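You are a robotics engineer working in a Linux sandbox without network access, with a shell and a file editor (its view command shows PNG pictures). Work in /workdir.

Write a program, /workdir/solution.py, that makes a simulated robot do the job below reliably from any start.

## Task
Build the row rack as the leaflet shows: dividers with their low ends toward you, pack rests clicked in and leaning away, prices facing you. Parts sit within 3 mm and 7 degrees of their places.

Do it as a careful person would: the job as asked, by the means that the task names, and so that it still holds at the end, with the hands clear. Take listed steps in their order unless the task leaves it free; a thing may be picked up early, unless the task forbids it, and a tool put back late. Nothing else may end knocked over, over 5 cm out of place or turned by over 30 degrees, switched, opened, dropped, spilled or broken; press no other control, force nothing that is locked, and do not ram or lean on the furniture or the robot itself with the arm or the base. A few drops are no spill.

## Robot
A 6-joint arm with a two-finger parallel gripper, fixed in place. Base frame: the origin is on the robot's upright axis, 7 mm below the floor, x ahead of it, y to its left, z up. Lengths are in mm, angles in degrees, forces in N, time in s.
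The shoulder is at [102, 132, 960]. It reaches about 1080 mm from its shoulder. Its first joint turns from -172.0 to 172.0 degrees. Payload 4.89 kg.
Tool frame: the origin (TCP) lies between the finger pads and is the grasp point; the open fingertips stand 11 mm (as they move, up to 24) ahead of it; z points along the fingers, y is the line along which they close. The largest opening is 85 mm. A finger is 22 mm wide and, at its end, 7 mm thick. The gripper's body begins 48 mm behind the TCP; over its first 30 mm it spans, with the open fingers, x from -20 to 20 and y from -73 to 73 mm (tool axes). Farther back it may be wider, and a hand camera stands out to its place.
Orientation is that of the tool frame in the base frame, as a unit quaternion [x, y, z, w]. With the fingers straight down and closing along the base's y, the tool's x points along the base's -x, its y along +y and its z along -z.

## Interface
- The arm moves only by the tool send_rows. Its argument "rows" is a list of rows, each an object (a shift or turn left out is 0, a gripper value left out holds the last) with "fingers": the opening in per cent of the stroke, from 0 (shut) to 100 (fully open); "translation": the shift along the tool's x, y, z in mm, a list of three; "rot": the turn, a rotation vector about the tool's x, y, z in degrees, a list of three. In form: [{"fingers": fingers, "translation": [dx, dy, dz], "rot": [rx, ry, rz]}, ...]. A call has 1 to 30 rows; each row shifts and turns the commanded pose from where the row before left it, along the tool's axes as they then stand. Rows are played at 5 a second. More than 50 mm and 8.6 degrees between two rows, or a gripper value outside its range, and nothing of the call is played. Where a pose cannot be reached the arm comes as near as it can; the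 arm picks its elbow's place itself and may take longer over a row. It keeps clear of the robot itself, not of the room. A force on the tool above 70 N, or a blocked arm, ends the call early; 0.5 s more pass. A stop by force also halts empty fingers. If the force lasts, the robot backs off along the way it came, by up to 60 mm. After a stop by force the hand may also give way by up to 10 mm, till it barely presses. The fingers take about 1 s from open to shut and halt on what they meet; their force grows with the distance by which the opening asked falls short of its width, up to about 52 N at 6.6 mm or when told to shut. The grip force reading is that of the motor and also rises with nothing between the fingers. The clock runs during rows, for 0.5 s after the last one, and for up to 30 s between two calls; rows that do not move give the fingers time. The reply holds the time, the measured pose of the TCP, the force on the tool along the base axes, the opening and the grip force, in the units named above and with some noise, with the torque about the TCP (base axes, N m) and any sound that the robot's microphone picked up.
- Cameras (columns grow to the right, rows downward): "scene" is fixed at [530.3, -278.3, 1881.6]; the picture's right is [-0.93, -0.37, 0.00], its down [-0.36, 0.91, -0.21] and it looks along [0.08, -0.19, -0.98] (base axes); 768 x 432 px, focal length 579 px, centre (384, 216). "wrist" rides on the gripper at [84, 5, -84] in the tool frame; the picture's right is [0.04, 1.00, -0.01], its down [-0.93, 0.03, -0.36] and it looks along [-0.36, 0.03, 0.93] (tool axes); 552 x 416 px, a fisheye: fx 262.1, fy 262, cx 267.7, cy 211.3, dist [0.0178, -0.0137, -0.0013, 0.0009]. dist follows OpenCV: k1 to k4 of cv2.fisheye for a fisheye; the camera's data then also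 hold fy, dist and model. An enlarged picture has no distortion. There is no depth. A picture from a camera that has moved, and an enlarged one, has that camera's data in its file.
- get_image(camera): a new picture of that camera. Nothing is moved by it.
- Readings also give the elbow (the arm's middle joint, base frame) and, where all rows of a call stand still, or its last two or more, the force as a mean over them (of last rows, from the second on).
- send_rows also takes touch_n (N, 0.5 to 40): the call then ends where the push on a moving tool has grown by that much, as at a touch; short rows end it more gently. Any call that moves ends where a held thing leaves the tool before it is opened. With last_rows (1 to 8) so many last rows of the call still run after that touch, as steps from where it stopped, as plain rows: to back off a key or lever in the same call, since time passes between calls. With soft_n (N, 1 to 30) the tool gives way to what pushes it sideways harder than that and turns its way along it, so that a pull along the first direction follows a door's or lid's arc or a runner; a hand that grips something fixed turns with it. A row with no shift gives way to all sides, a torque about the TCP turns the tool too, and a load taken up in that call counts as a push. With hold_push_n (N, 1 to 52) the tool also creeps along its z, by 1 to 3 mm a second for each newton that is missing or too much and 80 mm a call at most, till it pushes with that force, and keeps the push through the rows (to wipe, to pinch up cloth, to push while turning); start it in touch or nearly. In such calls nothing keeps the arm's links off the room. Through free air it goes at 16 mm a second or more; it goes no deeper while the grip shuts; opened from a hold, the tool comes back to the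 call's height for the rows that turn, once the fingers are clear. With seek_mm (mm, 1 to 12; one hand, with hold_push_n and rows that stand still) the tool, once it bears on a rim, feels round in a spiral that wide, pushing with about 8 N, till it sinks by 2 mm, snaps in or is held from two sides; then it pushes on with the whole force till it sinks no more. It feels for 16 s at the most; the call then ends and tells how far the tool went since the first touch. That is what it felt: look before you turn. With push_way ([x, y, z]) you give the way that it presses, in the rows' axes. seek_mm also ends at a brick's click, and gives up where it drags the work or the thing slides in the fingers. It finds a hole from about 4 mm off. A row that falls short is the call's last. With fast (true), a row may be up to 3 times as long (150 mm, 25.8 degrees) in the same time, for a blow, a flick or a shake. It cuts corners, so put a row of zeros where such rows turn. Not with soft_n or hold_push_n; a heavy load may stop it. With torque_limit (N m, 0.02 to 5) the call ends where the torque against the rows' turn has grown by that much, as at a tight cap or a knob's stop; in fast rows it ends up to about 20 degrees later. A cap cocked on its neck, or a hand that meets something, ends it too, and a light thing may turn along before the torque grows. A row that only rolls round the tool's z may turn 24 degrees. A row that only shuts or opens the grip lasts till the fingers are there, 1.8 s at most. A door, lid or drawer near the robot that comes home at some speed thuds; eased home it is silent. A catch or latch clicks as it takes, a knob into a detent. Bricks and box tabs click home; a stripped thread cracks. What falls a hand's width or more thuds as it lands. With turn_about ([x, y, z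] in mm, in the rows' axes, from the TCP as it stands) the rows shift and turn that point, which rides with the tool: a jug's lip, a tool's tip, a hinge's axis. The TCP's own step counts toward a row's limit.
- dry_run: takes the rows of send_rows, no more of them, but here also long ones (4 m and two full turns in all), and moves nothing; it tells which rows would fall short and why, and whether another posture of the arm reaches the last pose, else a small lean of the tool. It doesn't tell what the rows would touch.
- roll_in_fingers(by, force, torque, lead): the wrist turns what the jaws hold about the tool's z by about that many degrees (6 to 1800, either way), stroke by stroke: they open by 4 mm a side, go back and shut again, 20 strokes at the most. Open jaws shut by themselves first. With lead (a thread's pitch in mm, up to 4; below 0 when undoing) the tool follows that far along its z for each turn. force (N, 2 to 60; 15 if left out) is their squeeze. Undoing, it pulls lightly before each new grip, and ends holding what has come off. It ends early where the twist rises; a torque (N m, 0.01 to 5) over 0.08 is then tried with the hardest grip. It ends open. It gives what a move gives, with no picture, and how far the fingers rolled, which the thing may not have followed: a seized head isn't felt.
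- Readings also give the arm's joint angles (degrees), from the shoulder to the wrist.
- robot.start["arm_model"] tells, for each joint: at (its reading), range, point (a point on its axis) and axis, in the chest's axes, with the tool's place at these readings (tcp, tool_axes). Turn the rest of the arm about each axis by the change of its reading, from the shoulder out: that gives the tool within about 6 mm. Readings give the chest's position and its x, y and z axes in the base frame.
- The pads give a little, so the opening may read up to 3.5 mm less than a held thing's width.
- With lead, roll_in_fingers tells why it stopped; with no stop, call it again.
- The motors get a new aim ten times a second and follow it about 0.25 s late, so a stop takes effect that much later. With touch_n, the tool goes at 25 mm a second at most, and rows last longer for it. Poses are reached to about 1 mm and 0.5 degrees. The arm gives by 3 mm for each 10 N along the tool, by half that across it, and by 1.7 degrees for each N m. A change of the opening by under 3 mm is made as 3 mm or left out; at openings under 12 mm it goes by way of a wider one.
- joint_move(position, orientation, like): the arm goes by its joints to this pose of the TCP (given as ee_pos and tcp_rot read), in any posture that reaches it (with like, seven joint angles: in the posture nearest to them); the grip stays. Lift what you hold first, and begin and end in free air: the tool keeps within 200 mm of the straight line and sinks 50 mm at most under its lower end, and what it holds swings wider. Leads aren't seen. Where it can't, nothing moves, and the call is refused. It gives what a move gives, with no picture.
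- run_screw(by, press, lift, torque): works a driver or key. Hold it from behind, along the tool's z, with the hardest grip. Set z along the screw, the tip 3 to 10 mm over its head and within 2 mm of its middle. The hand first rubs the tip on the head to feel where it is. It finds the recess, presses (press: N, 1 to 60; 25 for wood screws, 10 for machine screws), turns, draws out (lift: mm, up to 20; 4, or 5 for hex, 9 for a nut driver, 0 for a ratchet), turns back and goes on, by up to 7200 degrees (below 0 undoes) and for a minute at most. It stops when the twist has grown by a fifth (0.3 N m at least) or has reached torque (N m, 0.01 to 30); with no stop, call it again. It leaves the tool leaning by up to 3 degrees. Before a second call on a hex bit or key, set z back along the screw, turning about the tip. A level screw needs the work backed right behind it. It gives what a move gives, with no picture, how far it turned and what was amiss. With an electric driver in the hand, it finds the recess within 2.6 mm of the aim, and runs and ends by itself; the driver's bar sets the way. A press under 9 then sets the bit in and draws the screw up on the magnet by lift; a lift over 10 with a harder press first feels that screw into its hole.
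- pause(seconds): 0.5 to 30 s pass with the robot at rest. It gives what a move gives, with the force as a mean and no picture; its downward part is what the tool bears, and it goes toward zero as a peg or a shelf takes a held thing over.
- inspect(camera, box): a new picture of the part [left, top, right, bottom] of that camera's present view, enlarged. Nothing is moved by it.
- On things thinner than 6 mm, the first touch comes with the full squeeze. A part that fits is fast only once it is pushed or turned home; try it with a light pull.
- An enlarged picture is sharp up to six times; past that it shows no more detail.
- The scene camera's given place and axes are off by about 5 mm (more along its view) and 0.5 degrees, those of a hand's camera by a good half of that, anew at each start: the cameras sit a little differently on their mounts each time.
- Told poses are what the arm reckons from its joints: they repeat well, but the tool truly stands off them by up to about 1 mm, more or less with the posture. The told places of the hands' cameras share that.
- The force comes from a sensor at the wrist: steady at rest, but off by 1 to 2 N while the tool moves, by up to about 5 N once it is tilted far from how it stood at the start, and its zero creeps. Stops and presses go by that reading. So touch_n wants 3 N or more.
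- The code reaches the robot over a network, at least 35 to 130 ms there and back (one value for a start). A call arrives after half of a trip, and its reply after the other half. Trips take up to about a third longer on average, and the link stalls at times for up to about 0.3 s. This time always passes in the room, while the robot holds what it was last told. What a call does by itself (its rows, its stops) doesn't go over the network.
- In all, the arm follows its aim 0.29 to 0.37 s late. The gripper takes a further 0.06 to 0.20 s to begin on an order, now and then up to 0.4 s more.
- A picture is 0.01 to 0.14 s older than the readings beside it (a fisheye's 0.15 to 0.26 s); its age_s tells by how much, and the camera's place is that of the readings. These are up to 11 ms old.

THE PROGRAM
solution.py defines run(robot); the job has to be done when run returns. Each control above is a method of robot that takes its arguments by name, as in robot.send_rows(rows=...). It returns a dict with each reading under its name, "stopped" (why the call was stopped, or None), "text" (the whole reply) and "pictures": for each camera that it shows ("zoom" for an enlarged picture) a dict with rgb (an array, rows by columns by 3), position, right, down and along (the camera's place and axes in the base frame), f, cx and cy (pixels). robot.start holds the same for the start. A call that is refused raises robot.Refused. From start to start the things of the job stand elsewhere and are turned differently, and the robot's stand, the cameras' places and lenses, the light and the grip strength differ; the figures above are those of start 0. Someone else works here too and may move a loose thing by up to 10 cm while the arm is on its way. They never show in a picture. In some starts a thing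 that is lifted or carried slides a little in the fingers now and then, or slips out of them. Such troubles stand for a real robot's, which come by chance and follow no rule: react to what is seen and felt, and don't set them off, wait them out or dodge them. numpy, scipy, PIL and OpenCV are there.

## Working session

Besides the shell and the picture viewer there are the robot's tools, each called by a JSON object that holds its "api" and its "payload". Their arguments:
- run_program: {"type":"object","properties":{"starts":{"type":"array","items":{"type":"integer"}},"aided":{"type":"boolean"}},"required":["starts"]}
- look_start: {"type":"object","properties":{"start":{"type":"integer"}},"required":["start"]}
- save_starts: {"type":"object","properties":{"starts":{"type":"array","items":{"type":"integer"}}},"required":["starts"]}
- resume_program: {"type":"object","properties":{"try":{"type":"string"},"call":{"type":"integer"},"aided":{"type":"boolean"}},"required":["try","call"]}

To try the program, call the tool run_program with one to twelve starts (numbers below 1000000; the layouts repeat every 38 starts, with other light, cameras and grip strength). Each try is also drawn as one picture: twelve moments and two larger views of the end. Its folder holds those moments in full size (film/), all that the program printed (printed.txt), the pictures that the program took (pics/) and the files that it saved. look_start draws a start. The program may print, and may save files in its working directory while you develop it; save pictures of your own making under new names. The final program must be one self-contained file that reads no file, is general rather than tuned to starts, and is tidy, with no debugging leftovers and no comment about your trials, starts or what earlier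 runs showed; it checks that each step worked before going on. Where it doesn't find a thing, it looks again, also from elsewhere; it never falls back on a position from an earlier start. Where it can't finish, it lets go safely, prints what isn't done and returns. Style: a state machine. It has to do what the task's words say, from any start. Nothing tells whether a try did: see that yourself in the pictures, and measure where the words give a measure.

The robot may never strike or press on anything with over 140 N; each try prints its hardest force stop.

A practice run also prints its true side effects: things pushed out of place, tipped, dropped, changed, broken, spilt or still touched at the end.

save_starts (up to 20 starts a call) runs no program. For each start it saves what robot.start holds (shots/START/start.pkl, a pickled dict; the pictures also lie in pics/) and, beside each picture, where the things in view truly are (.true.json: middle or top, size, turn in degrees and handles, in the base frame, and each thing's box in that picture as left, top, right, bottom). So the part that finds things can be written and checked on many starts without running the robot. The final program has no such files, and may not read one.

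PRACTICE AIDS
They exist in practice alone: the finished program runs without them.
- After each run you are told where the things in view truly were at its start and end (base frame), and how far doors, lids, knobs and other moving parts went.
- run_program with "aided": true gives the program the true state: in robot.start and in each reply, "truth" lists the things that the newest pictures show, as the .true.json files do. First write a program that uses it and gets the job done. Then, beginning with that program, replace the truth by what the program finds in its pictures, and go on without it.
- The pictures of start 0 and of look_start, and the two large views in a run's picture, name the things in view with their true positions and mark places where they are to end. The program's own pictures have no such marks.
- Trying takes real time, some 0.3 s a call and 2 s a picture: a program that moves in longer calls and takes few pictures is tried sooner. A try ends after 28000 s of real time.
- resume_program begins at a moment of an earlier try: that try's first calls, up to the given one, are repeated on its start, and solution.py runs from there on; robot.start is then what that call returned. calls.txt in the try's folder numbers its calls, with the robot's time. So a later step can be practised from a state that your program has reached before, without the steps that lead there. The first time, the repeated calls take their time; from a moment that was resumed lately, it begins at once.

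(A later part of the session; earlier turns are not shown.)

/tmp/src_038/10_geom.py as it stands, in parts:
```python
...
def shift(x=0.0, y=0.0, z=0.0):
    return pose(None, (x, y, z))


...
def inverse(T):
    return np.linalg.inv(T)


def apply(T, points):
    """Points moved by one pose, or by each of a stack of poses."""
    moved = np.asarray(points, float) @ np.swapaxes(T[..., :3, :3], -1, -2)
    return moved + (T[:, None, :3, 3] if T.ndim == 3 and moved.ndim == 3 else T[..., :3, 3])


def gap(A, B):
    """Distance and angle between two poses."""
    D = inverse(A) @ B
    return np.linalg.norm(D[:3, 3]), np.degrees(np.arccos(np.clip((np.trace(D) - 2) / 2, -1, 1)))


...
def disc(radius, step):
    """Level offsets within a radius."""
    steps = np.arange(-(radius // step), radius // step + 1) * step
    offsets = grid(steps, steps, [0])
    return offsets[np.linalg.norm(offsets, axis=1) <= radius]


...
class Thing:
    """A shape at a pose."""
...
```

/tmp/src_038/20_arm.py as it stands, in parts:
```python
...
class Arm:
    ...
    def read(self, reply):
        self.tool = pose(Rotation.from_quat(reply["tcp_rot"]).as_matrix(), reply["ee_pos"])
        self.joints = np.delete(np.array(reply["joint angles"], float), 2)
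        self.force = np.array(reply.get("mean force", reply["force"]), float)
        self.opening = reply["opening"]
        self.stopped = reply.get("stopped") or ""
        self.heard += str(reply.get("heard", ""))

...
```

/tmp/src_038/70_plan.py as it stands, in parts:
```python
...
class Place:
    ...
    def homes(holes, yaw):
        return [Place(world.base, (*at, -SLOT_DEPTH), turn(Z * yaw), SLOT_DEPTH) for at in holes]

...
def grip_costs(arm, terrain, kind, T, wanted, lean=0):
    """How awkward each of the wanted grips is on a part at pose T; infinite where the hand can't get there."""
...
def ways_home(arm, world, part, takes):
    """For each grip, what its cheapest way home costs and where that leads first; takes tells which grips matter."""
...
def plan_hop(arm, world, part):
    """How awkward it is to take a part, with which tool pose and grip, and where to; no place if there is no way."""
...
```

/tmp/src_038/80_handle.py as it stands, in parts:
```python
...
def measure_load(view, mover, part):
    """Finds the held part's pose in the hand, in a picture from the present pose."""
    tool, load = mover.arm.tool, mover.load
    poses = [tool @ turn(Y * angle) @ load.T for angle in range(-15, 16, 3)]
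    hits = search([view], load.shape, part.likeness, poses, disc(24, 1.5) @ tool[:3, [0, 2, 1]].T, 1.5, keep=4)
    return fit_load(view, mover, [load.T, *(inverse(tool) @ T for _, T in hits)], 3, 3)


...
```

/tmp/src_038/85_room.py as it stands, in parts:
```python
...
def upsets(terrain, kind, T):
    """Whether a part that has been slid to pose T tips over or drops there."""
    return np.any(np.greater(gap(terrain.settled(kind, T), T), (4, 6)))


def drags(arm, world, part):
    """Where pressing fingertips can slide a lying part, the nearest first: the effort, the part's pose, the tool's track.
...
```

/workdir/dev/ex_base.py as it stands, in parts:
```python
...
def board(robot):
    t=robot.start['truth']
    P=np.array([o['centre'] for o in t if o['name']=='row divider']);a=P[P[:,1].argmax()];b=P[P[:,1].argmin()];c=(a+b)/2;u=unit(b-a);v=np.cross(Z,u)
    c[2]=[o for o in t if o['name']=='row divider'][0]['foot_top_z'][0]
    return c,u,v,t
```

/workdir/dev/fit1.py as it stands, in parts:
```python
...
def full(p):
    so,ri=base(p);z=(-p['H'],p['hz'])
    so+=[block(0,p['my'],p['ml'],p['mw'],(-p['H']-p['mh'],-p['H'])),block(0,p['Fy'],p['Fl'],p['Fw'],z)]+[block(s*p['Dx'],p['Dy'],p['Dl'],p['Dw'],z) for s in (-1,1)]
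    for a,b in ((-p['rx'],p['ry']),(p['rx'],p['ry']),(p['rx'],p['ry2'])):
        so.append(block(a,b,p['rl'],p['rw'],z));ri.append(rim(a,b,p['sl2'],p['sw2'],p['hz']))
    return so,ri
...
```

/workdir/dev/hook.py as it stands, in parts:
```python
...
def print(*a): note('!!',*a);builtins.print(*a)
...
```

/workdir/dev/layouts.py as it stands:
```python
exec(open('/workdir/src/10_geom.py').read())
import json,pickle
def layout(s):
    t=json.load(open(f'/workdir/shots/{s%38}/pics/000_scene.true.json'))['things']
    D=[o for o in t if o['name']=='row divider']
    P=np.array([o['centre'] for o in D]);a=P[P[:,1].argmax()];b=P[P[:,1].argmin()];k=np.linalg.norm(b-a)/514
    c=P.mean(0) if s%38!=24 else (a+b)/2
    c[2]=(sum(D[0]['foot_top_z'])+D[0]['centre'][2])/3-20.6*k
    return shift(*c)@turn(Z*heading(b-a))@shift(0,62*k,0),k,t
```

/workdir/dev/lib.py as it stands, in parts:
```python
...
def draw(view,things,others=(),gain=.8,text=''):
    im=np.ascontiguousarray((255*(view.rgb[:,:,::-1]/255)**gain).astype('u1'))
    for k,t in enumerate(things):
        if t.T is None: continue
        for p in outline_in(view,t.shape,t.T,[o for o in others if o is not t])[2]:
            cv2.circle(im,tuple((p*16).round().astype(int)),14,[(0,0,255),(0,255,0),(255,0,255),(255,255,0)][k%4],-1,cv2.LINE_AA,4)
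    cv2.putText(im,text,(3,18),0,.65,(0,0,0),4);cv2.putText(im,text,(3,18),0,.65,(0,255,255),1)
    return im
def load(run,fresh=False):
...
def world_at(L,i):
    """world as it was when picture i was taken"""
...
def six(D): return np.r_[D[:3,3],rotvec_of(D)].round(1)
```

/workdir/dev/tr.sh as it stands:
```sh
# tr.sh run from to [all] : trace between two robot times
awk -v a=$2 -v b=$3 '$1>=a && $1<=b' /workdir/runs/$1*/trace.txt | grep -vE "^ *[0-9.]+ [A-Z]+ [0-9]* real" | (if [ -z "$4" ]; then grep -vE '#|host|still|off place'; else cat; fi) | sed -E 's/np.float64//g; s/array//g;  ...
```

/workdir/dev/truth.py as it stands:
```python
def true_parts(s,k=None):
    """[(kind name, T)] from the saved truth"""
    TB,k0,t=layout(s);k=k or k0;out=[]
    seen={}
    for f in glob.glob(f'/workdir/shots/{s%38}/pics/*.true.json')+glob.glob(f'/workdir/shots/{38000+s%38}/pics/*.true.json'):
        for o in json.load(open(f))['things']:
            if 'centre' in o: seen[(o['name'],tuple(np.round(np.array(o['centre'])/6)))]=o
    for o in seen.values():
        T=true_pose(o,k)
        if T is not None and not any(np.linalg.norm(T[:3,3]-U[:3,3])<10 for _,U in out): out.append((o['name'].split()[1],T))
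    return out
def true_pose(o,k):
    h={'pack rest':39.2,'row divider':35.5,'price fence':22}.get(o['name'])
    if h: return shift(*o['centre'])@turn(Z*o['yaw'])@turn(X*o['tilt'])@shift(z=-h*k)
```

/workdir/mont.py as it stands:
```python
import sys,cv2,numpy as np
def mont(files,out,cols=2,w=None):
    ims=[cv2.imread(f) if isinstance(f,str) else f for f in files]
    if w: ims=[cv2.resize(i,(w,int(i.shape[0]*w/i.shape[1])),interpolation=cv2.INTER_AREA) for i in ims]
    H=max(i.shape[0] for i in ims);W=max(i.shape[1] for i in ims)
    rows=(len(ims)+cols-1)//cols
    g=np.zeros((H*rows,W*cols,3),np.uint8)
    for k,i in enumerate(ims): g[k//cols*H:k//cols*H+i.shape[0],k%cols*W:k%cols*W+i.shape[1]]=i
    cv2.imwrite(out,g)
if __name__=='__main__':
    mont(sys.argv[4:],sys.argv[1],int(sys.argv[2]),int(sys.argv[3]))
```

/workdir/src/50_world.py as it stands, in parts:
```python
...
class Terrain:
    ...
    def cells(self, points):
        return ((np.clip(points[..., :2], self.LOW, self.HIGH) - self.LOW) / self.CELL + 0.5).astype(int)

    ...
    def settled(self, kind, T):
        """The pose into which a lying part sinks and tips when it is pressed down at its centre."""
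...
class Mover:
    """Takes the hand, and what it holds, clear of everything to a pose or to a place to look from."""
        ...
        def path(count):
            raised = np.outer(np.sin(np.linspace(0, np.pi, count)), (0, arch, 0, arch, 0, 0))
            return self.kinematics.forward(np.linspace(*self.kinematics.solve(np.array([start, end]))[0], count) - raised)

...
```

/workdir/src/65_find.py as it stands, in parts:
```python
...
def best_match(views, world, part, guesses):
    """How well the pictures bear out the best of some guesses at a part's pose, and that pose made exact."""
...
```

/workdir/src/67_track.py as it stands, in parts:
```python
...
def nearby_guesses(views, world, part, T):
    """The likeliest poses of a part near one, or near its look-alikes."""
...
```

```bash
cd /workdir && cat > /tmp/t1.py <<'E'
exec(open('/workdir/dev/lib.py').read())
L=load('040_start114031');arm=L['arm']
w,p=world_at(L,129);vs=[L['view'](j) for j in (129,130,131)];B=inverse(w.board.T)
T=world_at(L,132)[1].T
print(six(B@T))
t=time.time();m=best_match(vs,w,p,nearby_guesses(vs,w,p,T));print(m.score,six(B@m.T),time.time()-t)
for g in T@p.kind.look_alikes:
    t=time.time();m2=best_match(vs,w,p,[g]);print(' direct',m2.score,six(B@m2.T),time.time()-t)
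print('relation',six(inverse(T@p.kind.look_alikes[1])@m.T))
# load
for i in (135,139,144):
    v=L['view'](i);w,p=world_at(L,i);mv=Mover(arm,L['eyes']);mv.world=w
    for la in p.kind.look_alikes:
        mv.load=Thing(p.shape,L['log'][i]['load']@la);r=measure_load(v,mv,p);print(i,'%.2f'%r.score,six(r.T))
E
python /tmp/t1.py &
cat > /tmp/t2.py <<'E'
exec(open('/workdir/dev/lib.py').read())
L=load('040_start114031');arm=L['arm']
L['view'](187);w,p=world_at(L,185);B=inverse(w.board.T)
vs=[L['view'](j) for j in (185,186,187)]
p.T=best_match(vs,w,p,nearby_guesses(vs,w,p,p.T)).T;print(six(B@p.T))
terrain=w.terrain(but=p);print(gap(terrain.settled(p.kind,p.T),p.T),plan_hop(arm,w,p).cost)
onward=ways_home(arm,w,p,np.full(len(p.kind.grips),1e6))[0]
n=0
for effort,T,track in drags(arm,w,p):
    n+=1
    if n%5 and n>30: continue
    c=grip_costs(arm,terrain,p.kind,T,np.isfinite(onward)).min()
    if n<400 or n%100==0: print(n,'%.0f'%effort,apply(B@T,p.kind.centre).round(),'%.0f'%c,len(track),sum(upsets(terrain,p.kind,shift(*off)@T) for off in disc(6,6)))
    if n>1500: break
E
python /tmp/t2.py | cut -c1-80 | paste - - ; wait
```

```text
[-174.5  144.6   -8.7  -27.5 -104.1  125.7]
0.7470289157313355 [-174.5  144.6   -9.   -27.5 -103.5  126.2] 2.741101026535034
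 direct 0.7470289157313355 [-174.5  144.6   -9.   -27.5 -103.5  126.2] 1.519080400466919
 direct 0.0 [-173.2  149.2   -5.    95.7  -22.4  -13.8] 0.10756611824035645
relation [  -0.    -5.2    0.7   -0.   -27.5 -177.8]
135 0.50 [ 23.3   0.   51.1  96.  -95.9 -47.2]
135 0.81 [ 23.3   0.   51.  -95.6 -95.7  47.4]
139 0.50 [ 23.6  -0.2  51.1  95.8 -95.8 -47.3]
139 0.82 [ 23.6  -0.2  50.9 -95.5 -95.6  47.5]
144 0.48 [ 27.4  -0.3  54.2  93.2 -93.1 -49.9]
144 0.83 [ 27.2  -0.4  54.2 -93.8 -93.9  49.4]
[157.8 130.   -0.4  70.8 -89.  -44.9]	(np.float64(2.137412478732458), np.float64(10.313411983871209)) inf
1 9 [124. 123.  -8.] inf 2 1	2 9 [129. 128.  -8.] inf 2 4
3 10 [124. 128.  -7.] inf 2 3	4 11 [124. 118.  -8.] inf 3 1
5 12 [119. 118.  -8.] inf 3 0	6 12 [129. 118.  -8.] inf 3 1
7 13 [114. 118.  -8.] inf 3 0	8 13 [134. 118.  -8.] inf 3 1
9 13 [119. 123.  -6.] inf 3 2	10 14 [109. 118.  -8.] inf 3 0
11 14 [139. 118.  -8.] inf 3 1	12 14 [124. 123.  -6.] inf 3 2
13 15 [104. 118.  -7.] inf 3 0	14 15 [144. 118.  -8.] inf 3 1
15 16 [ 99. 118.  -7.] inf 3 0	16 16 [149. 118.  -8.] inf 3 1
17 17 [124. 118.  -5.] inf 3 0	18 17 [ 94. 118.  -6.] inf 3 1
19 17 [154. 118.  -8.] inf 3 1	20 18 [129. 118.  -6.] inf 3 0
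21 18 [114. 123.  -5.] inf 3 3	22 18 [ 89. 118.  -6.] inf 3 1
23 18 [159. 118.  -8.] inf 3 2	24 18 [119. 118.  -5.] inf 3 0
25 19 [134. 118.  -6.] inf 3 0	26 19 [ 84. 118.  -6.] inf 3 1
27 19 [164. 118.  -8.] inf 3 2	28 19 [114. 118.  -5.] inf 3 0
29 20 [139. 118.  -6.] inf 3 0	30 20 [ 79. 118.  -6.] inf 3 1
35 21 [174. 118.  -8.] inf 3 3	40 22 [119. 128.  -6.] inf 3 5
45 24 [159. 118.  -6.] inf 3 0	50 26 [169. 118.  -6.] inf 3 0
55 28 [ 39. 118.  -6.] inf 3 1	60 29 [184. 118.  -7.] inf 3 1
65 29 [ 94. 118.  -4.] inf 3 1	70 31 [134. 113.  -7.] inf 3 3
75 31 [189. 113.  -7.] inf 3 1	80 32 [184. 108.  -7.] inf 3 1
85 33 [144. 113.  -7.] inf 3 3	90 33 [104. 113.  -7.] inf 3 2
95 33 [199. 113.  -7.] inf 3 1	100 34 [194. 108.  -7.] inf 3 1
105 34 [179. 103.  -6.] inf 3 0	110 34 [194. 113.  -7.] inf 3 3
115 35 [169. 108.  -7.] inf 3 1	120 35 [199. 108.  -7.] inf 3 1
125 35 [174. 103.  -6.] inf 3 0	130 35 [184. 103.  -6.] inf 3 0
135 36 [209. 113.  -7.] inf 3 2	140 36 [174. 108.  -7.] inf 3 0
145 36 [184. 108.  -7.] inf 3 0	150 36 [179. 103.  -6.] inf 3 0
155 36 [189. 103.  -6.] inf 3 0	160 37 [204. 113.  -7.] inf 3 3
165 37 [174. 113.  -7.] inf 3 1	170 37 [179. 108.  -6.] inf 3 0
175 37 [209. 108.  -7.] inf 3 1	180 37 [169.  98.  -6.] inf 3 0
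185 37 [189.  98.  -6.] inf 3 0	190 37 [174. 103.  -6.] inf 3 0
195 37 [114. 128.  -4.] inf 3 5	200 38 [189. 118.  -8.] inf 3 4
205 38 [164. 108.  -7.] inf 3 1	210 38 [194. 108.  -6.] inf 3 1
215 38 [174. 108.  -7.] inf 3 0	220 38 [184.  98.  -6.] inf 3 0
225 38 [194.  98.  -6.] inf 3 0	230 38 [184. 108.  -7.] inf 3 0
235 38 [ 94. 113.  -7.] inf 3 0	240 39 [ 99. 113.  -7.] inf 3 4
245 39 [179.  98.  -6.] inf 3 0	250 39 [159. 108.  -7.] inf 3 0
255 39 [209. 108.  -7.] inf 3 1	260 39 [174. 113.  -7.] inf 3 2
265 39 [184. 103.  -6.] inf 3 0	270 39 [164. 103.  -6.] inf 3 0
275 39 [164. 103.  -6.] inf 3 0	280 39 [189. 108.  -7.] inf 3 0
285 39 [129. 113.  -6.] inf 3 0	290 40 [174.  88.  -6.] inf 3 0
295 40 [164. 113.  -6.] inf 3 0	300 40 [179.  93.  -6.] inf 3 0
305 40 [174. 108.  -6.] inf 3 0	310 40 [214. 108.  -7.] inf 3 1
315 40 [114. 113.  -6.] inf 3 0	320 40 [174.  98.  -6.] inf 3 0
325 40 [179. 103.  -6.] inf 3 0	330 40 [199. 103.  -6.] inf 3 0
335 40 [209. 103.  -6.] inf 3 0	340 40 [159. 113.  -8.] inf 3 4
345 41 [134. 113.  -6.] inf 3 0	350 41 [169.  88.  -6.] inf 3 0
355 41 [179.  98.  -6.] inf 3 0	360 41 [-21. 118.  -5.] inf 3 1
365 41 [139. 108.  -7.] inf 3 1	370 41 [189. 108.  -7.] inf 3 0
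375 41 [ 94. 103.  -6.] inf 3 0	380 41 [114. 108.  -7.] inf 3 0
385 41 [159. 108.  -7.] inf 3 0	390 41 [184. 103.  -6.] inf 3 0
395 41 [154. 103.  -6.] inf 3 0	400 41 [209. 108.  -7.] inf 3 0
500 43 [ 99. 108.  -6.] inf 3 0	600 44 [169.  83.  -6.] inf 3 0
700 45 [144.  93.  -6.] inf 3 0	800 45 [114. 113.  -6.] inf 3 0
900 46 [144. 108.  -7.] inf 3 0	1000 47 [144. 103.  -6.] inf 3 0
1100 48 [224. 108.  -7.] inf 3 0	1200 49 [69. 98. -6.] inf 3 0
1300 50 [164.  98.  -6.] inf 3 0	1400 51 [164.  93.  -6.] inf 3 0
1500 51 [69. 93. -6.] inf 3 0	
```

```bash
cd /workdir && sh dev/tr.sh 040_start114031 1630 3100 | grep -v "match 0.00" | cut -c1-120 | paste - - | cut -c1-200; cat > /tmp/t3.py <<'E'
exec(open('/workdir/dev/lib.py').read())
L=load('040_start114031');arm=L['arm'];ims=[]
w,p=world_at(L,129);print(six(inverse(w.board.T)@w.leaflet.T),w.leaflet.shape.scale)
n=len(L['log'])
for i in (56,129,187,212,213,214): ims.append(cv2.resize(draw(L['view'](i),[w.leaflet,w.board],text=str(i)),(500,500 if i!=56 else 281)))
mont(ims,'/tmp/m.png',3)
E
python /tmp/t3.py
```

```text
1634.6 match 0.37 [212, 213, 214] [189.2 136.3 -5.8 -19.6 -78. 44.2] 	1664.0 match 0.46 [215, 218, 221] [ 179.9 133.6 -3.8 -22. -100.2 30.6] 
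1664.0 match 0.44 [215, 218, 221] [ 423.7 160.1 -9.5 25.2 -103. 81.9] 	1664.0 match 0.43 [215, 218, 221] [363.5 34.3 7.3 -93.5 43.7 1.8] 
1704.3 match 0.42 [224, 225, 226] [ 177.5 132.3 -4.2 -28.6 -100.7 31.2] 	1719.8 match 0.35 [227, 228, 229] [428.3 155.3 -12. 14.7 -94.9 81.6] 
1733.8 match 0.38 [230, 231, 232] [372. 33.7 3.5 -97.8 50.7 3.8] 	1849.3 match 0.52 [233, 236, 239, 242] [189.4 128.2 -0.9 -62.9 -73.4 64.9] 
1849.3 match 0.42 [233, 236, 239, 242] [ 183.7 130.2 -2.4 125. -3.3 -117.9] 	1849.3 match 0.50 [233, 236, 239, 242] [ 179.5 -506.7 15.9 -77.5 36.5 -98.2] 
1849.3 match 0.53 [233, 236, 239, 242] [ 404.5 -540.7 -12.1 -42. 10.8 88.1] 	1849.3 match 0.18 [233, 236, 239, 242] [ 125. -531.1 7.8 5.1 13.7 -50.9] 
1893.5 match 0.33 [278, 279, 280] [ 416.3 -542.3 -11.8 11.7 -59.8 -71.8] 	1911.0 match 0.46 [281, 282, 283] [187. 128.2 -6.5 -57.8 -75.8 60.1] 
1927.6 match 0.26 [284, 285, 286] [ 172.1 -504.1 4.1 -66.3 13.7 -105.3] 	1942.4 match 0.43 [287, 288, 289] [ 180.9 127.7 -11.9 114.9 -23.1 -123.5] 
1942.4 !! SEARCH: a pack rest is nowhere to be seen	1955.2 match 0.90 [290, 291, 292] [-257. -61.2 -12.7 0.1 -0.1 -89.9] 
1955.2 plan 0 grip 14 w 4 cost 0 tilt 0 -> home [-151. 3. -10.] tilt 0 1.0s	1969.3 took [0.3 0. 0.4 0. 0.3 0. ]
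1984.0 lower True [ 1. 0.1 0.7 -0.1 -0.1 -0.3]	1997.4 match 0.96 [295, 296, 297] [-152.5 4.1 -9.3 0.6 0.2 90.1] 
2010.8 match 0.96 [298, 299, 300] [-209.5 -61.3 -12.9 0.3 -0. -89.8] 	2010.8 plan 0 grip 15 w 4 cost 0 tilt 0 -> home [-50. 3. -10.] tilt 0 1.0s
2025.5 took [-0.1 0. -0.4 0. -0.1 0. ]	2040.6 lower True [ 0.2 -0.2 -0.1 0.2 -0.1 0.1]
2055.2 match 0.91 [303, 304, 305] [-51. 4.1 -9.5 0.2 0. 90.1] 	2066.4 match 0.95 [306, 307, 308] [208.7 -62.5 -13.8 -0.1 -0.1 -90. ] 
2066.4 plan 0 grip 15 w 4 cost 0 tilt 0 -> home [151. 3. -10.] tilt 0 0.8s	2085.2 took [-0.3 0. 0.3 0. -0.2 0. ]
2102.6 lower True [-0.2 0.1 -0.5 -0.1 -0. 0.1]	2115.2 match 0.93 [311, 312, 313] [150.8 2.6 -9.7 -1.8 -2. 90. ] 
2125.7 match 0.94 [314, 315, 316] [255.8 -63.1 -13.8 -0.7 0.2 -90.2] 	2125.7 plan 0 grip 15 w 4 cost 0 tilt 1 -> home [ 50. 3. -10.] tilt 0 0.8s
2144.2 took [ 0.3 0. -0.7 0. -0.2 0. ]	2159.3 lower True [ 0.2 0.3 0.1 0.3 -0.4 0.1]
2173.0 match 0.94 [319, 320, 321] [49.9 3. -9.6 1.4 1.2 90.1] 	2183.6 match 0.96 [322, 323, 324] [ -2.9 -162.2 -16.8 -0.4 0. 3.3] 
2183.6 price True	2183.6 plan 0 grip 66 w 4 cost 8 tilt 0 -> home [-101. -52. -10.] tilt 0 0.4s
2198.0 took [-0.4 0. 0.8 0. 0.1 0. ]	2212.4 lower True [-0.2 0. -0.1 0.1 0. 0.2]
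2226.1 match 0.96 [327, 328, 329] [-101.3 -51.2 -9.6 -0.2 -0.1 0.1] 	2226.1 price True
2236.1 match 0.96 [330, 331, 332] [ 118.1 -143.5 -14.2 -0.5 -0. -0. ] 	2236.1 price True
2236.1 plan 0 grip 12 w 4 cost 0 tilt 0 -> home [ 0. -52. -10.] tilt 0 0.8s	2252.9 took [ 0.8 0. -0.4 0. -0.3 0. ]
2257.2 !! PUT: the part slipped out of the fingers	2293.2 match 0.69 [337, 340, 343] [ 106.2 -100.6 -16.9 57.2 -62.8 -79.1] 
2293.2 match 0.57 [337, 340, 343] [ 63.2 -101.5 -6.8 81.8 74.7 59.3] 	2293.2 match 0.59 [337, 340, 343] [ 63.2 -101.6 -6.8 -76. 83.3 -65.4] 
2293.2 match 0.69 [337, 340, 343] [ 106.2 -100.6 -16.9 -61.5 -56. 71. ] 	2293.2 match 0.56 [337, 340, 343] [ 59.1 -88.6 -3. -76.3 81.9 -65.4] 
2293.2 match 0.57 [337, 340, 343] [ 64.4 -88.4 -6.8 81.8 74.8 59. ] 	2293.2 match 0.57 [337, 340, 343] [101.7 -93.6 -12.7 58.2 -62.1 -78.2] 
2293.2 match 0.57 [337, 340, 343] [101.7 -94. -12.7 -61.4 -57.1 71.5] 	2293.2 match 0.66 [337, 340, 343] [104.7 -96.7 -14.9 -52.7 -49.1 74.4] 
2293.2 match 0.53 [337, 340, 343] [337.9 8.9 -8.9 -82.3 101.3 -88.3] 	2333.2 match 0.78 [346, 347, 348] [ 101.4 -106.7 -18.9 47.9 -50.4 -85. ] 
2333.2 price True	2383.7 match 0.91 [352, 353, 354] [-0.8 51. -8.3 0.3 -0.1 1.2] 
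2383.7 plan 10 grip 628 w 34 cost 6 tilt 32 -> home [101. 18. -10.] tilt 32 0.2s	2395.9 took [ 0.2 0. -0.3 0. -0.1 0. ]
2400.0 load 0.90 357 in tool [ 0.4 -0.2 4.3 0. -1.2 -0. ]	2405.2 load 0.90 358 in tool [ 1.1 0. 5.2 -0. -2.1 0. ]
2405.2 load 0.85 359 in tool [ 0.6 -0.1 5.4 -0. -2.1 0. ]	2423.6 lower True [ 1.9 1.7 0.9 -0.6 0.5 -0.5]
2432.7 click True	2445.1 match 0.90 [360, 361, 362] [101.3 55.2 -9.6 0.1 -0.2 1.2] 
2457.3 match 0.88 [363, 364, 365] [ 63.8 -102.2 -7.4 -73.6 66.6 -81.9] 	2457.3 price True
2457.3 plan 6 grip 450 w 44 cost 80 tilt 36 -> stop [-257. -40. 29.] tilt 42 4.7s	2475.9 took [-0.9 0. 1.1 0. -0. 0. ]
2487.6 lower False [15. 0. -0.4 -0.2 -0.1 -0. ]	2489.8 !! PUT: the fence did not go in
2496.3 load 0.94 368 in tool [-1.3 -0. 0.3 -0. -1.1 0. ]	2496.3 load 0.77 369 in tool [-2.7 -0.3 2.2 0.1 -1. -0.1]
2530.0 !! PUT: the part slipped out of the fingers	2541.1 match 0.27 [371, 372, 373] [-216.6 -49.5 18. 54.8 -71.6 78.9] 
2564.1 match 0.88 [374, 377, 380] [-294.5 -15.1 -0.4 -108.5 -25.5 4. ] 	2564.1 match 0.88 [374, 377, 380] [-294.5 -15.1 -0.4 33.4 -142.2 -99.4] 
2564.1 match 0.86 [374, 377, 380] [-305.9 24. -16.3 69. 3.6 23.2] 	2564.1 match 0.71 [374, 377, 380] [-305.7 22.2 -14.6 -5.6 96.3 -125.6] 
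2564.1 match 0.51 [374, 377, 380] [-303.8 -8.7 -24.4 27.2 -121.1 -121.2] 	2564.1 match 0.59 [374, 377, 380] [-297.8 -17.6 -12.8 -93.4 -22.3 -0.5] 
2564.1 match 0.58 [374, 377, 380] [-311.7 22.4 -17.6 -7.9 103.8 -120. ] 	2564.1 match 0.40 [374, 377, 380] [-345.4 21.6 -30.1 82.6 19.1 20.1] 
2564.1 match 0.88 [374, 377, 380] [-294.5 -15. -0.4 -108.5 -25.6 4.1] 	2564.1 match 0.88 [374, 377, 380] [-294.5 -15.1 -0.4 -108.6 -25.5 4. ] 
2564.1 match 0.50 [374, 377, 380] [-263.1 32.5 -6. -101.3 -80.5 81.6] 	2602.3 match 0.91 [383, 384, 385] [-294.7 -15.5 -0.4 33.2 -142.2 -99.8] 
2602.3 price False	2602.3 drag (4, ([-300.4, 4.5, 25.7]), ([-300.4, -5.5, 23. ]), (-6.0)) 13.4s
2640.1 match 0.86 [386, 387, 388] [-294.4 -21.7 -5.9 38.9 -127.8 -120.6] 	2640.1 price False
2640.1 plan 66 grip 477 w 44 cost 80 tilt 32 -> stop [-209. -40. 29.] tilt 42 5.0s	2640.1 drag (8, ([-300.8, -0.5, 23.7]), ([-310.8, -20.5, 20.5]), (-6.0)) 12.5s
2682.7 match 0.89 [389, 390, 391] [-295. -25.2 -5.6 -39. 127.4 120. ] 	2682.7 price False
2682.7 plan 67 grip 477 w 44 cost 80 tilt 31 -> stop [-209. -40. 29.] tilt 42 4.7s	2682.7 drag (9, ([-301.3, -3.9, 24.1]), ([-301.3, -38.9, 22.7]), (-6.0)) 11.9s
2722.9 match 0.87 [392, 393, 394] [-296.3 -52.9 -7.1 -34.6 123.8 121.4] 	2722.9 price False
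2722.9 plan 51 grip 477 w 44 cost 80 tilt 30 -> stop [-209. -40. 29.] tilt 42 4.9s	2722.9 drag (8, ([-301.4, -31.3, 23. ]), ([-306.4, -61.3, 21.5]), (-0.0)) 11.9s
2762.7 match 0.89 [395, 396, 397] [-297.6 -73.7 -7.1 -31.6 123. 120.2] 	2762.7 price False
2762.7 plan 3 grip 491 w 44 cost 79 tilt 20 -> stop [257. -84. 29.] tilt 90 4.8s	2784.8 took [-1.5 0. -0.9 0. -0.3 0. ]
2827.7 lower False [13.8 3.8 0. -0.6 0.2 0.8]	2829.6 !! PUT: the fence did not go in
2834.8 load 0.76 400 in tool [-0.2 0. -2.2 0.1 0.4 -0.1]	2834.8 load 0.73 401 in tool [-2.3 -0.2 -0.1 0.1 0.4 -0. ]
2872.8 lower True [ 1.7 1.1 3.2 -2.6 0.1 1. ]	2890.4 match 0.95 [403, 404, 405] [257.6 -82.5 30.2 -67.9 -70.7 -68.9] 
2890.4 price True	2890.4 plan 29 grip 23 w 4 cost 0 tilt 50 -> home [ 0. -52. -10.] tilt 40 0.8s
2908.9 took [-0.5 0. -0.1 0. 0. 0. ]	2922.5 lower True [ 0.1 0.4 -0.4 -0.1 -0. 0. ]
2937.6 match 0.95 [408, 409, 410] [ 3.1 -18.1 -10. -0.2 0.1 2.3] 	2937.6 price True
2948.9 match 0.95 [411, 412, 413] [-118.5 -142.4 -13.5 0.2 0.1 0.1] 	2948.9 price True
2948.9 plan 0 grip 12 w 4 cost 0 tilt 0 -> home [101. -52. -10.] tilt 0 1.0s	2960.8 took [-0.2 0. 0.2 0. -0.2 0. ]
2974.4 lower True [-0.1 0.1 5.2 -0.2 -0.1 0.2]	2986.7 match 0.97 [416, 417, 418] [104.3 -14.6 -10.3 -0.6 -0.1 2.2] 
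2986.7 price True	2997.0 match 0.86 [419, 420, 421] [-99.8 49.1 -9.4 0.3 -0.3 1.5] 
2997.0 match 0.78 [419, 420, 421] [102. 56.7 -8.9 0.5 -0.7 0.9] 	2997.0 match 0.81 [419, 420, 421] [-151. 31.2 -9.7 3. 2.7 92. ] 
2997.0 match 0.78 [419, 420, 421] [-48.8 34.6 -9.6 -0.4 -0.1 92.3] 	2997.0 match 0.90 [419, 420, 421] [153.1 43.1 -9.1 -2.8 -3.1 92.2] 
2997.0 match 0.81 [419, 420, 421] [ 52.1 38.1 -13.3 0.8 1.2 91.9] 	2997.0 match 0.95 [419, 420, 421] [-97. -22.8 -10.1 -4.6 -0.1 2.3] 
2997.0 match 0.92 [419, 420, 421] [ 3.2 -18.4 -9.9 -0.9 -0.1 2.1] 	2997.0 match 0.85 [419, 420, 421] [104.5 -14.4 -10. -0.7 -0.2 2.4] 
2997.0 !! Not fitted: pack rest	3012.0 peak MB 290 cpu 1814.637672092
[  0.6 132.6 -20.6  61.3   0.4   0.4] 0.9731796139515038
```

View /tmp/m.png

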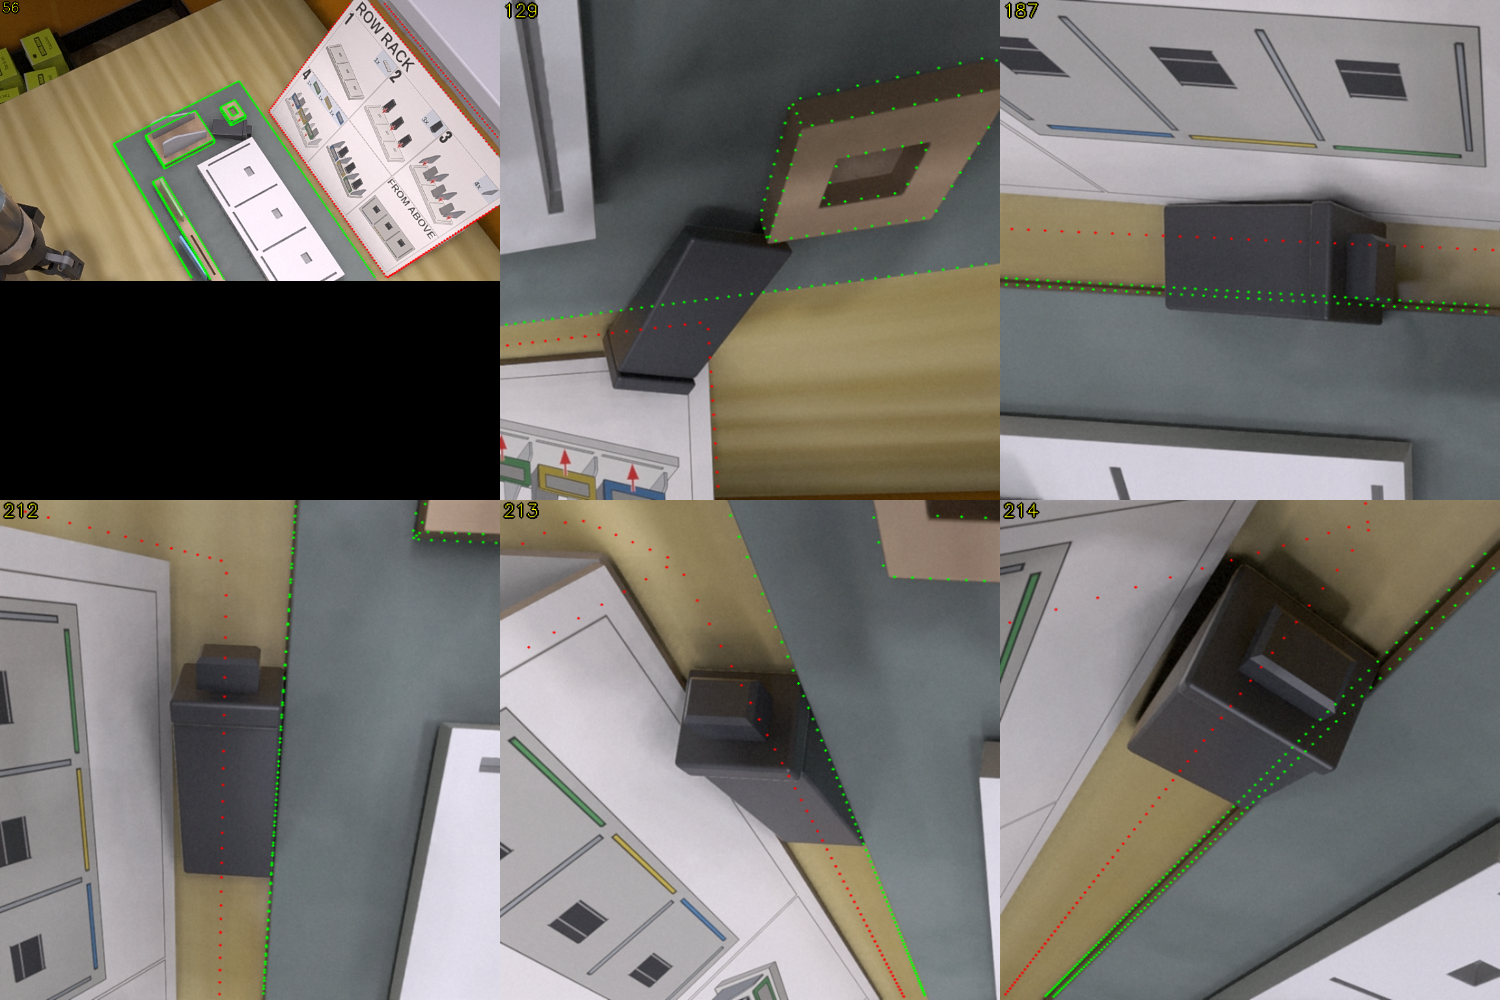

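```bash
cd /workdir && for d in runs/*; do s=${d##*start}; s=${s%%_*}; case $s in ''|*[!0-9]*) continue;; esac; if [ $((s%38)) = 31 ]; then echo $d; grep -E "drag|plan |!!" $d/trace.txt 2>/dev/null | head -12 | cut -c1-130; fi; done; grep -l " drag (" runs/0[34]*/trace.txt | while read f; do echo $f $(grep -c " drag (" $f); done | paste - - -
```

```text
runs/030_start38031
 110.3   plan grip 100 w 33 cost 22 tilt 36 -> stop [-100.   18.  -10.] tilt 61 3.6s
 157.9 !! PUT: the pack rest did not go in
 254.0   plan grip 328 w 33 cost 18 tilt 31 -> home [  0.  18. -10.] tilt 59 2.6s
 312.3   plan grip 202 w 33 cost 15 tilt 0 -> stop [  13. -238.   -6.] tilt 0 5.0s
 360.1   plan grip 35 w 33 cost 21 tilt 64 -> stop [100.  18. -10.] tilt 45 3.7s
 408.6   plan grip 619 w 33 cost 0 tilt 1 -> home [-100.   18.  -10.] tilt 0 0.3s
 469.9   plan grip 178 w 33 cost 9 tilt 0 -> stop [  13. -238.   -6.] tilt 0 2.9s
 510.4   plan grip 35 w 33 cost 21 tilt 64 -> stop [100.  18. -10.] tilt 45 1.3s
 553.5   plan grip 656 w 18 cost 40 tilt 27 -> home [100.  18. -10.] tilt 27 0.2s
 607.6   plan grip 14 w 4 cost 0 tilt 0 -> home [-151.    3.  -10.] tilt 0 1.7s
 656.7   plan grip 15 w 4 cost 0 tilt 0 -> home [-50.   3. -10.] tilt 0 0.8s
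 703.9   plan grip 15 w 4 cost 0 tilt 1 -> home [151.   3. -10.] tilt 0 0.6s
runs/040_start114031
 189.4   plan 13 grip 280 w 34 cost 36 tilt 48 -> stop [-101.   18.  -10.] tilt 61 0.9s
 236.4   plan 0 grip 621 w 34 cost 0 tilt 0 -> home [-101.   18.  -10.] tilt 0 0.3s
 301.1   plan 0 grip 202 w 34 cost 15 tilt 1 -> stop [  13. -240.   -6.] tilt 0 2.0s
 349.4   plan 10 grip 35 w 34 cost 20 tilt 64 -> stop [  0.  18. -10.] tilt 45 0.9s
 395.4   plan 4 grip 656 w 20 cost 40 tilt 27 -> home [  0.  18. -10.] tilt 27 0.3s
 464.9   drag (32, array([-192.3,   41.2,   33.8]), array([-162.3,  101.2,   32.9]), np.float64(42.0)) 66.6s
 537.0   drag (46, array([-172.4,  100.4,   34.9]), array([-282.4,  125.4,   26.4]), np.float64(-36.0)) 106.1s
 675.3   drag (37, array([-179.4,  105.2,   35.2]), array([-234.4,  115.2,   31.4]), np.float64(-42.0)) 68.1s
 806.9   plan 7 grip 522 w 34 cost 24 tilt 45 -> home [101.  18. -10.] tilt 35 0.2s
 842.1 !! PUT: the pack rest did not go in
 870.1 !! PUT: the pack rest did not go in
 917.9 !! PUT: the pack rest did not go in
runs/033_start76000/trace.txt 20	runs/033_start76003/trace.txt 1	runs/033_start76007/trace.txt 3
runs/033_start76009/trace.txt 12	runs/033_start76016/trace.txt 43	runs/033_start76020/trace.txt 15
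runs/033_start76027/trace.txt 15	runs/033_start76028/trace.txt 1	runs/033_start76036/trace.txt 2
runs/037_start76003/trace.txt 1	runs/037_start76007/trace.txt 2	runs/037_start76009/trace.txt 30
runs/037_start76020/trace.txt 7	runs/037_start76023/trace.txt 19	runs/037_start76027/trace.txt 2
runs/037_start76036/trace.txt 24	runs/037_start76037/trace.txt 3	runs/038_start114002/trace.txt 1
runs/038_start114007/trace.txt 3	runs/038_start114009/trace.txt 4	runs/038_start114019/trace.txt 3
runs/038_start114030/trace.txt 1	runs/038_start114036/trace.txt 5	runs/039_start114000/trace.txt 2
runs/039_start114003/trace.txt 1	runs/039_start114012/trace.txt 3	runs/039_start114013/trace.txt 1
runs/039_start114015/trace.txt 6	runs/040_start114028/trace.txt 1	runs/040_start114031/trace.txt 17
```

```bash
cd /workdir && cat > /tmp/t4.py <<'E'
exec(open('/workdir/dev/lib.py').read())
L=load('040_start114031');arm=L['arm']
vs=[L['view'](j) for j in (96,97,98)];w,p=world_at(L,96);B=inverse(w.board.T)
p.T=best_match(vs,w,p,nearby_guesses(vs,w,p,p.T)).T;print(six(B@p.T),w.scale,len(w.clutter))
c=apply(B,w.clutter);print(c[np.hypot(c[:,0]+173,c[:,1]-70)<200].round())
def takes():
    t=w.terrain(but=p);c=grip_costs(arm,t,p.kind,p.T,np.ones(len(p.kind.grips),bool));i=np.flatnonzero(np.isfinite(c))
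    print(len(i),i[:20],c[i][:20].round());h=plan_hop(arm,w,p);print(h.cost,h.grip)
takes()
ims=[]
t=w.terrain();h=t.levels[0];c=t.cells(apply(t.into,p.middle));h=np.pad(h,120,mode='edge')[c[0]:c[0]+240,c[1]:c[1]+240]
ims.append(cv2.resize(cv2.applyColorMap(np.clip((h.T[::-1]+30)*2.5,0,255).astype('u1'),cv2.COLORMAP_TURBO),(560,560),interpolation=0))
for q in w.parts[:2]:
    T=q.T;q.T=None;takes();q.T=T
for q in w.parts[:2]:q.T=None
takes()
w.clutter=w.clutter[:0];takes()
mont(ims,'/tmp/m.png',1)
E
python /tmp/t4.py; grep -B3 -A8 "grip 328" runs/030_start38031/trace.txt | cut -c1-150
```

```text
[-172.9   70.     0.2   92.   -27.9  -26. ] 0.9982383592612759 4809
[[-211.  205.   70.]
 [-211.  206.   70.]
 [-212.  208.   70.]
 [-212.  209.   70.]
 [-211.  211.   70.]
 [-212.  211.   70.]
 [-211.  212.   70.]
 [-211.  209.   73.]
 [-211.  210.   73.]]
64 [22 23 24 25 27 29 58 59 60 61 62 63 64 65 67 69 92 93 94 95] [50. 50. 51. 51.  8.  4. 51. 51. 50. 50.  1.  1.  3.  3.  4. 11. 22. 22.  1.  1.]
inf None
64 [22 23 24 25 27 29 58 59 60 61 62 63 64 65 67 69 92 93 94 95] [50. 50. 51. 51.  8.  4. 51. 51. 50. 50.  1.  1.  3.  3.  4. 11. 22. 22.  1.  1.]
1.4609352331120198 94
64 [22 23 24 25 27 29 58 59 60 61 62 63 64 65 67 69 92 93 94 95] [50. 50. 51. 51.  8.  4. 51. 51. 50. 50.  1.  1.  3.  3.  4. 11. 22. 22.  1.  1.]
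1.4609352331120198 94
64 [22 23 24 25 27 29 58 59 60 61 62 63 64 65 67 69 92 93 94 95] [50. 50. 51. 51.  8.  4. 51. 51. 50. 50.  1.  1.  3.  3.  4. 11. 22. 22.  1.  1.]
1.4609352331120198 94
64 [22 23 24 25 27 29 58 59 60 61 62 63 64 65 67 69 92 93 94 95] [50. 50. 51. 51.  8.  4. 51. 51. 50. 50.  1.  1.  3.  3.  4. 11. 22. 22.  1.  1.]
1.4609352331120198 94
 254.0   match 0.82 [57, 58, 59] [ -98.5   -2.9   14.2   -8.7 -122.9  121.6] vs guess [-0.7 -0.3 -0.2 -0.  -0.3 -1.8]
 254.0 JUDGE 0 real 566
 254.0 TAKE 0 real 566
 254.0   plan grip 328 w 33 cost 18 tilt 31 -> home [  0.  18. -10.] tilt 59 2.6s
 262.0   still True 60 0.92
 265.2      #178 12 {'touch_n': 6} [0.1 0.2 0.5] F [ 0.1 -0.  -0.7] o 45.2  
 266.4      #179 1  [0.1 0.2 0.7] F [-0.  -0.1 -0.5] o 33.9  
 268.2      #180 4 {'touch_n': 15} [ 0.2 -0.  17.8] F [ 0.4 -0.1 -1.1] o 33.9  
 268.2   took [-0.5  0.   0.5  0.   0.1  0. ]
 268.2 PUT 0 real 577
 275.0   host True [61] [0.86 0.86 0.43] [-0.1  0.9 -0.1 -0.   0.  -0. ]
 275.0   load 0.90 62 in tool [-0.2  0.2 -0.6 -0.  -0.8  0.2]
```

View /tmp/m.png

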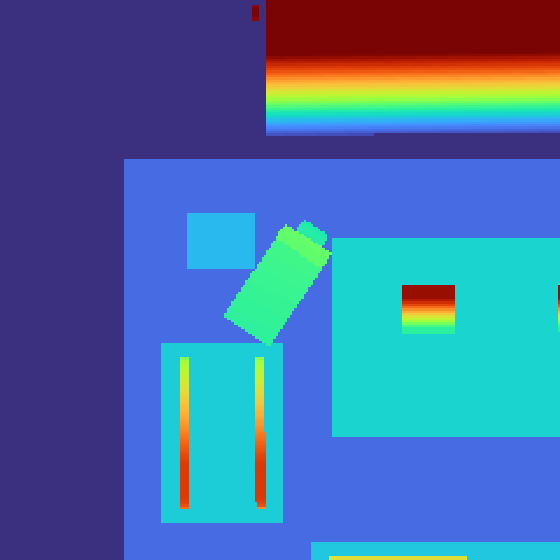

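```bash
cd /workdir && cat > dev/t_last.py <<'E'
exec(open('/workdir/dev/lib.py').read())
for d in sys.argv[1:]:
    L=load(os.path.basename(d));arm=L['arm'];i=[e['tag'] for e in L['log']].index('locate');L['view'](i);w,p=world_at(L,i)
    rests=w.parts[:3];p=rests[0];out=[]
    for q in rests:q.T=None
    t=w.terrain();every=np.ones(len(p.kind.grips),bool)
    counts=[int(np.isfinite(grip_costs(arm,t,p.kind,h.T,every)).sum()) for h in p.homes]
    dist=[int(np.hypot(*(h.T[:3,3]-arm.kinematics.origin)[:2])) for h in p.homes]
    for last in range(3):
        for q,k in zip(rests[1:],[k for k in range(3) if k!=last]): q.T=q.homes[k].T
        on=ways_home(arm,w,p,np.full(len(every),1e6))[0];t=w.terrain();r=[]
        for ly in p.kind.lying:
            up=(ly@p.kind.grips)[:,2];ok=(up[:,2]<-0.6)&(np.abs(up[:,1])<.3)
            r.append('%3.0f'%on[ok].min())
        out.append(' '.join(r))
    print('%2d'%(L['s']%38),dist,'%-16s'%counts,' | '.join(out),flush=True)
E
(python dev/t_last.py runs/040_* runs/038_start11400* > /tmp/a.txt 2>&1 &  python dev/t_last.py runs/039_* runs/038_start1140[123]* > /tmp/b.txt 2>&1; wait; sort -n /tmp/a.txt /tmp/b.txt)
```

```text
Still running in the background as job /tmp/bash_jobs.1000/4b21d9302a09 (pid 14954).
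```

```bash
sort -n /tmp/a.txt /tmp/b.txt; pgrep -f t_last | wc -l
```

```text
 0 [874, 851, 838] [37, 28, 25]      96  15 117 117 |  96  15 117 117 |  96  15 117  46
 3 [779, 746, 727] [65, 37, 43]     124  12 116 116 | 174  12 116 116 | 174  12 116  46
 6 [816, 802, 800] [25, 34, 55]      97  16 117 117 |  97  16 117 117 |  97  16 117  46
 8 [732, 699, 680] [67, 39, 45]     124  15  46 117 | 179  15 117 117 | 179  15 117  46
10 [763, 749, 749] [38, 42, 66]     198  14  46 117 | 198  14 117 117 | 111  14 117  46
12 [809, 800, 805] [36, 56, 67]      92  13  46 116 |  92  13 116 116 |  92  13 116  46
13 [704, 681, 674] [44, 35, 44]     172  12  46 116 | 172  12 116 116 | 182  12 126 126
20 [891, 862, 846] [28, 28, 28]      92  83 116 116 |  92  13 116 116 |  92  13 116  46
22 [751, 723, 708] [50, 39, 37]     179  15 117 117 | 179  15 117 117 | 179  15 117  46
25 [778, 746, 726] [57, 38, 36]     124  15  73 117 | 178  15 117 117 | 178  15 117  46
26 [836, 824, 824] [22, 34, 54]      95  15 117 117 |  95  15 117 117 |  95  15 117  73
27 [721, 682, 657] [71, 46, 36]     105  14  46 117 | 204  14 117 117 | 204  14 117  46
28 [711, 674, 650] [65, 31, 8]      107  15  46 117 | 227  15 117 117 | 286  34 150 150
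29 [697, 688, 695] [43, 72, 72]     176  15  46 117 | 137  15 117 117 |  95  15 117  46
31 [699, 663, 641] [66, 45, 41]     111  15  46 117 | 225  15 117 117 | inf  15 117  46
2
```

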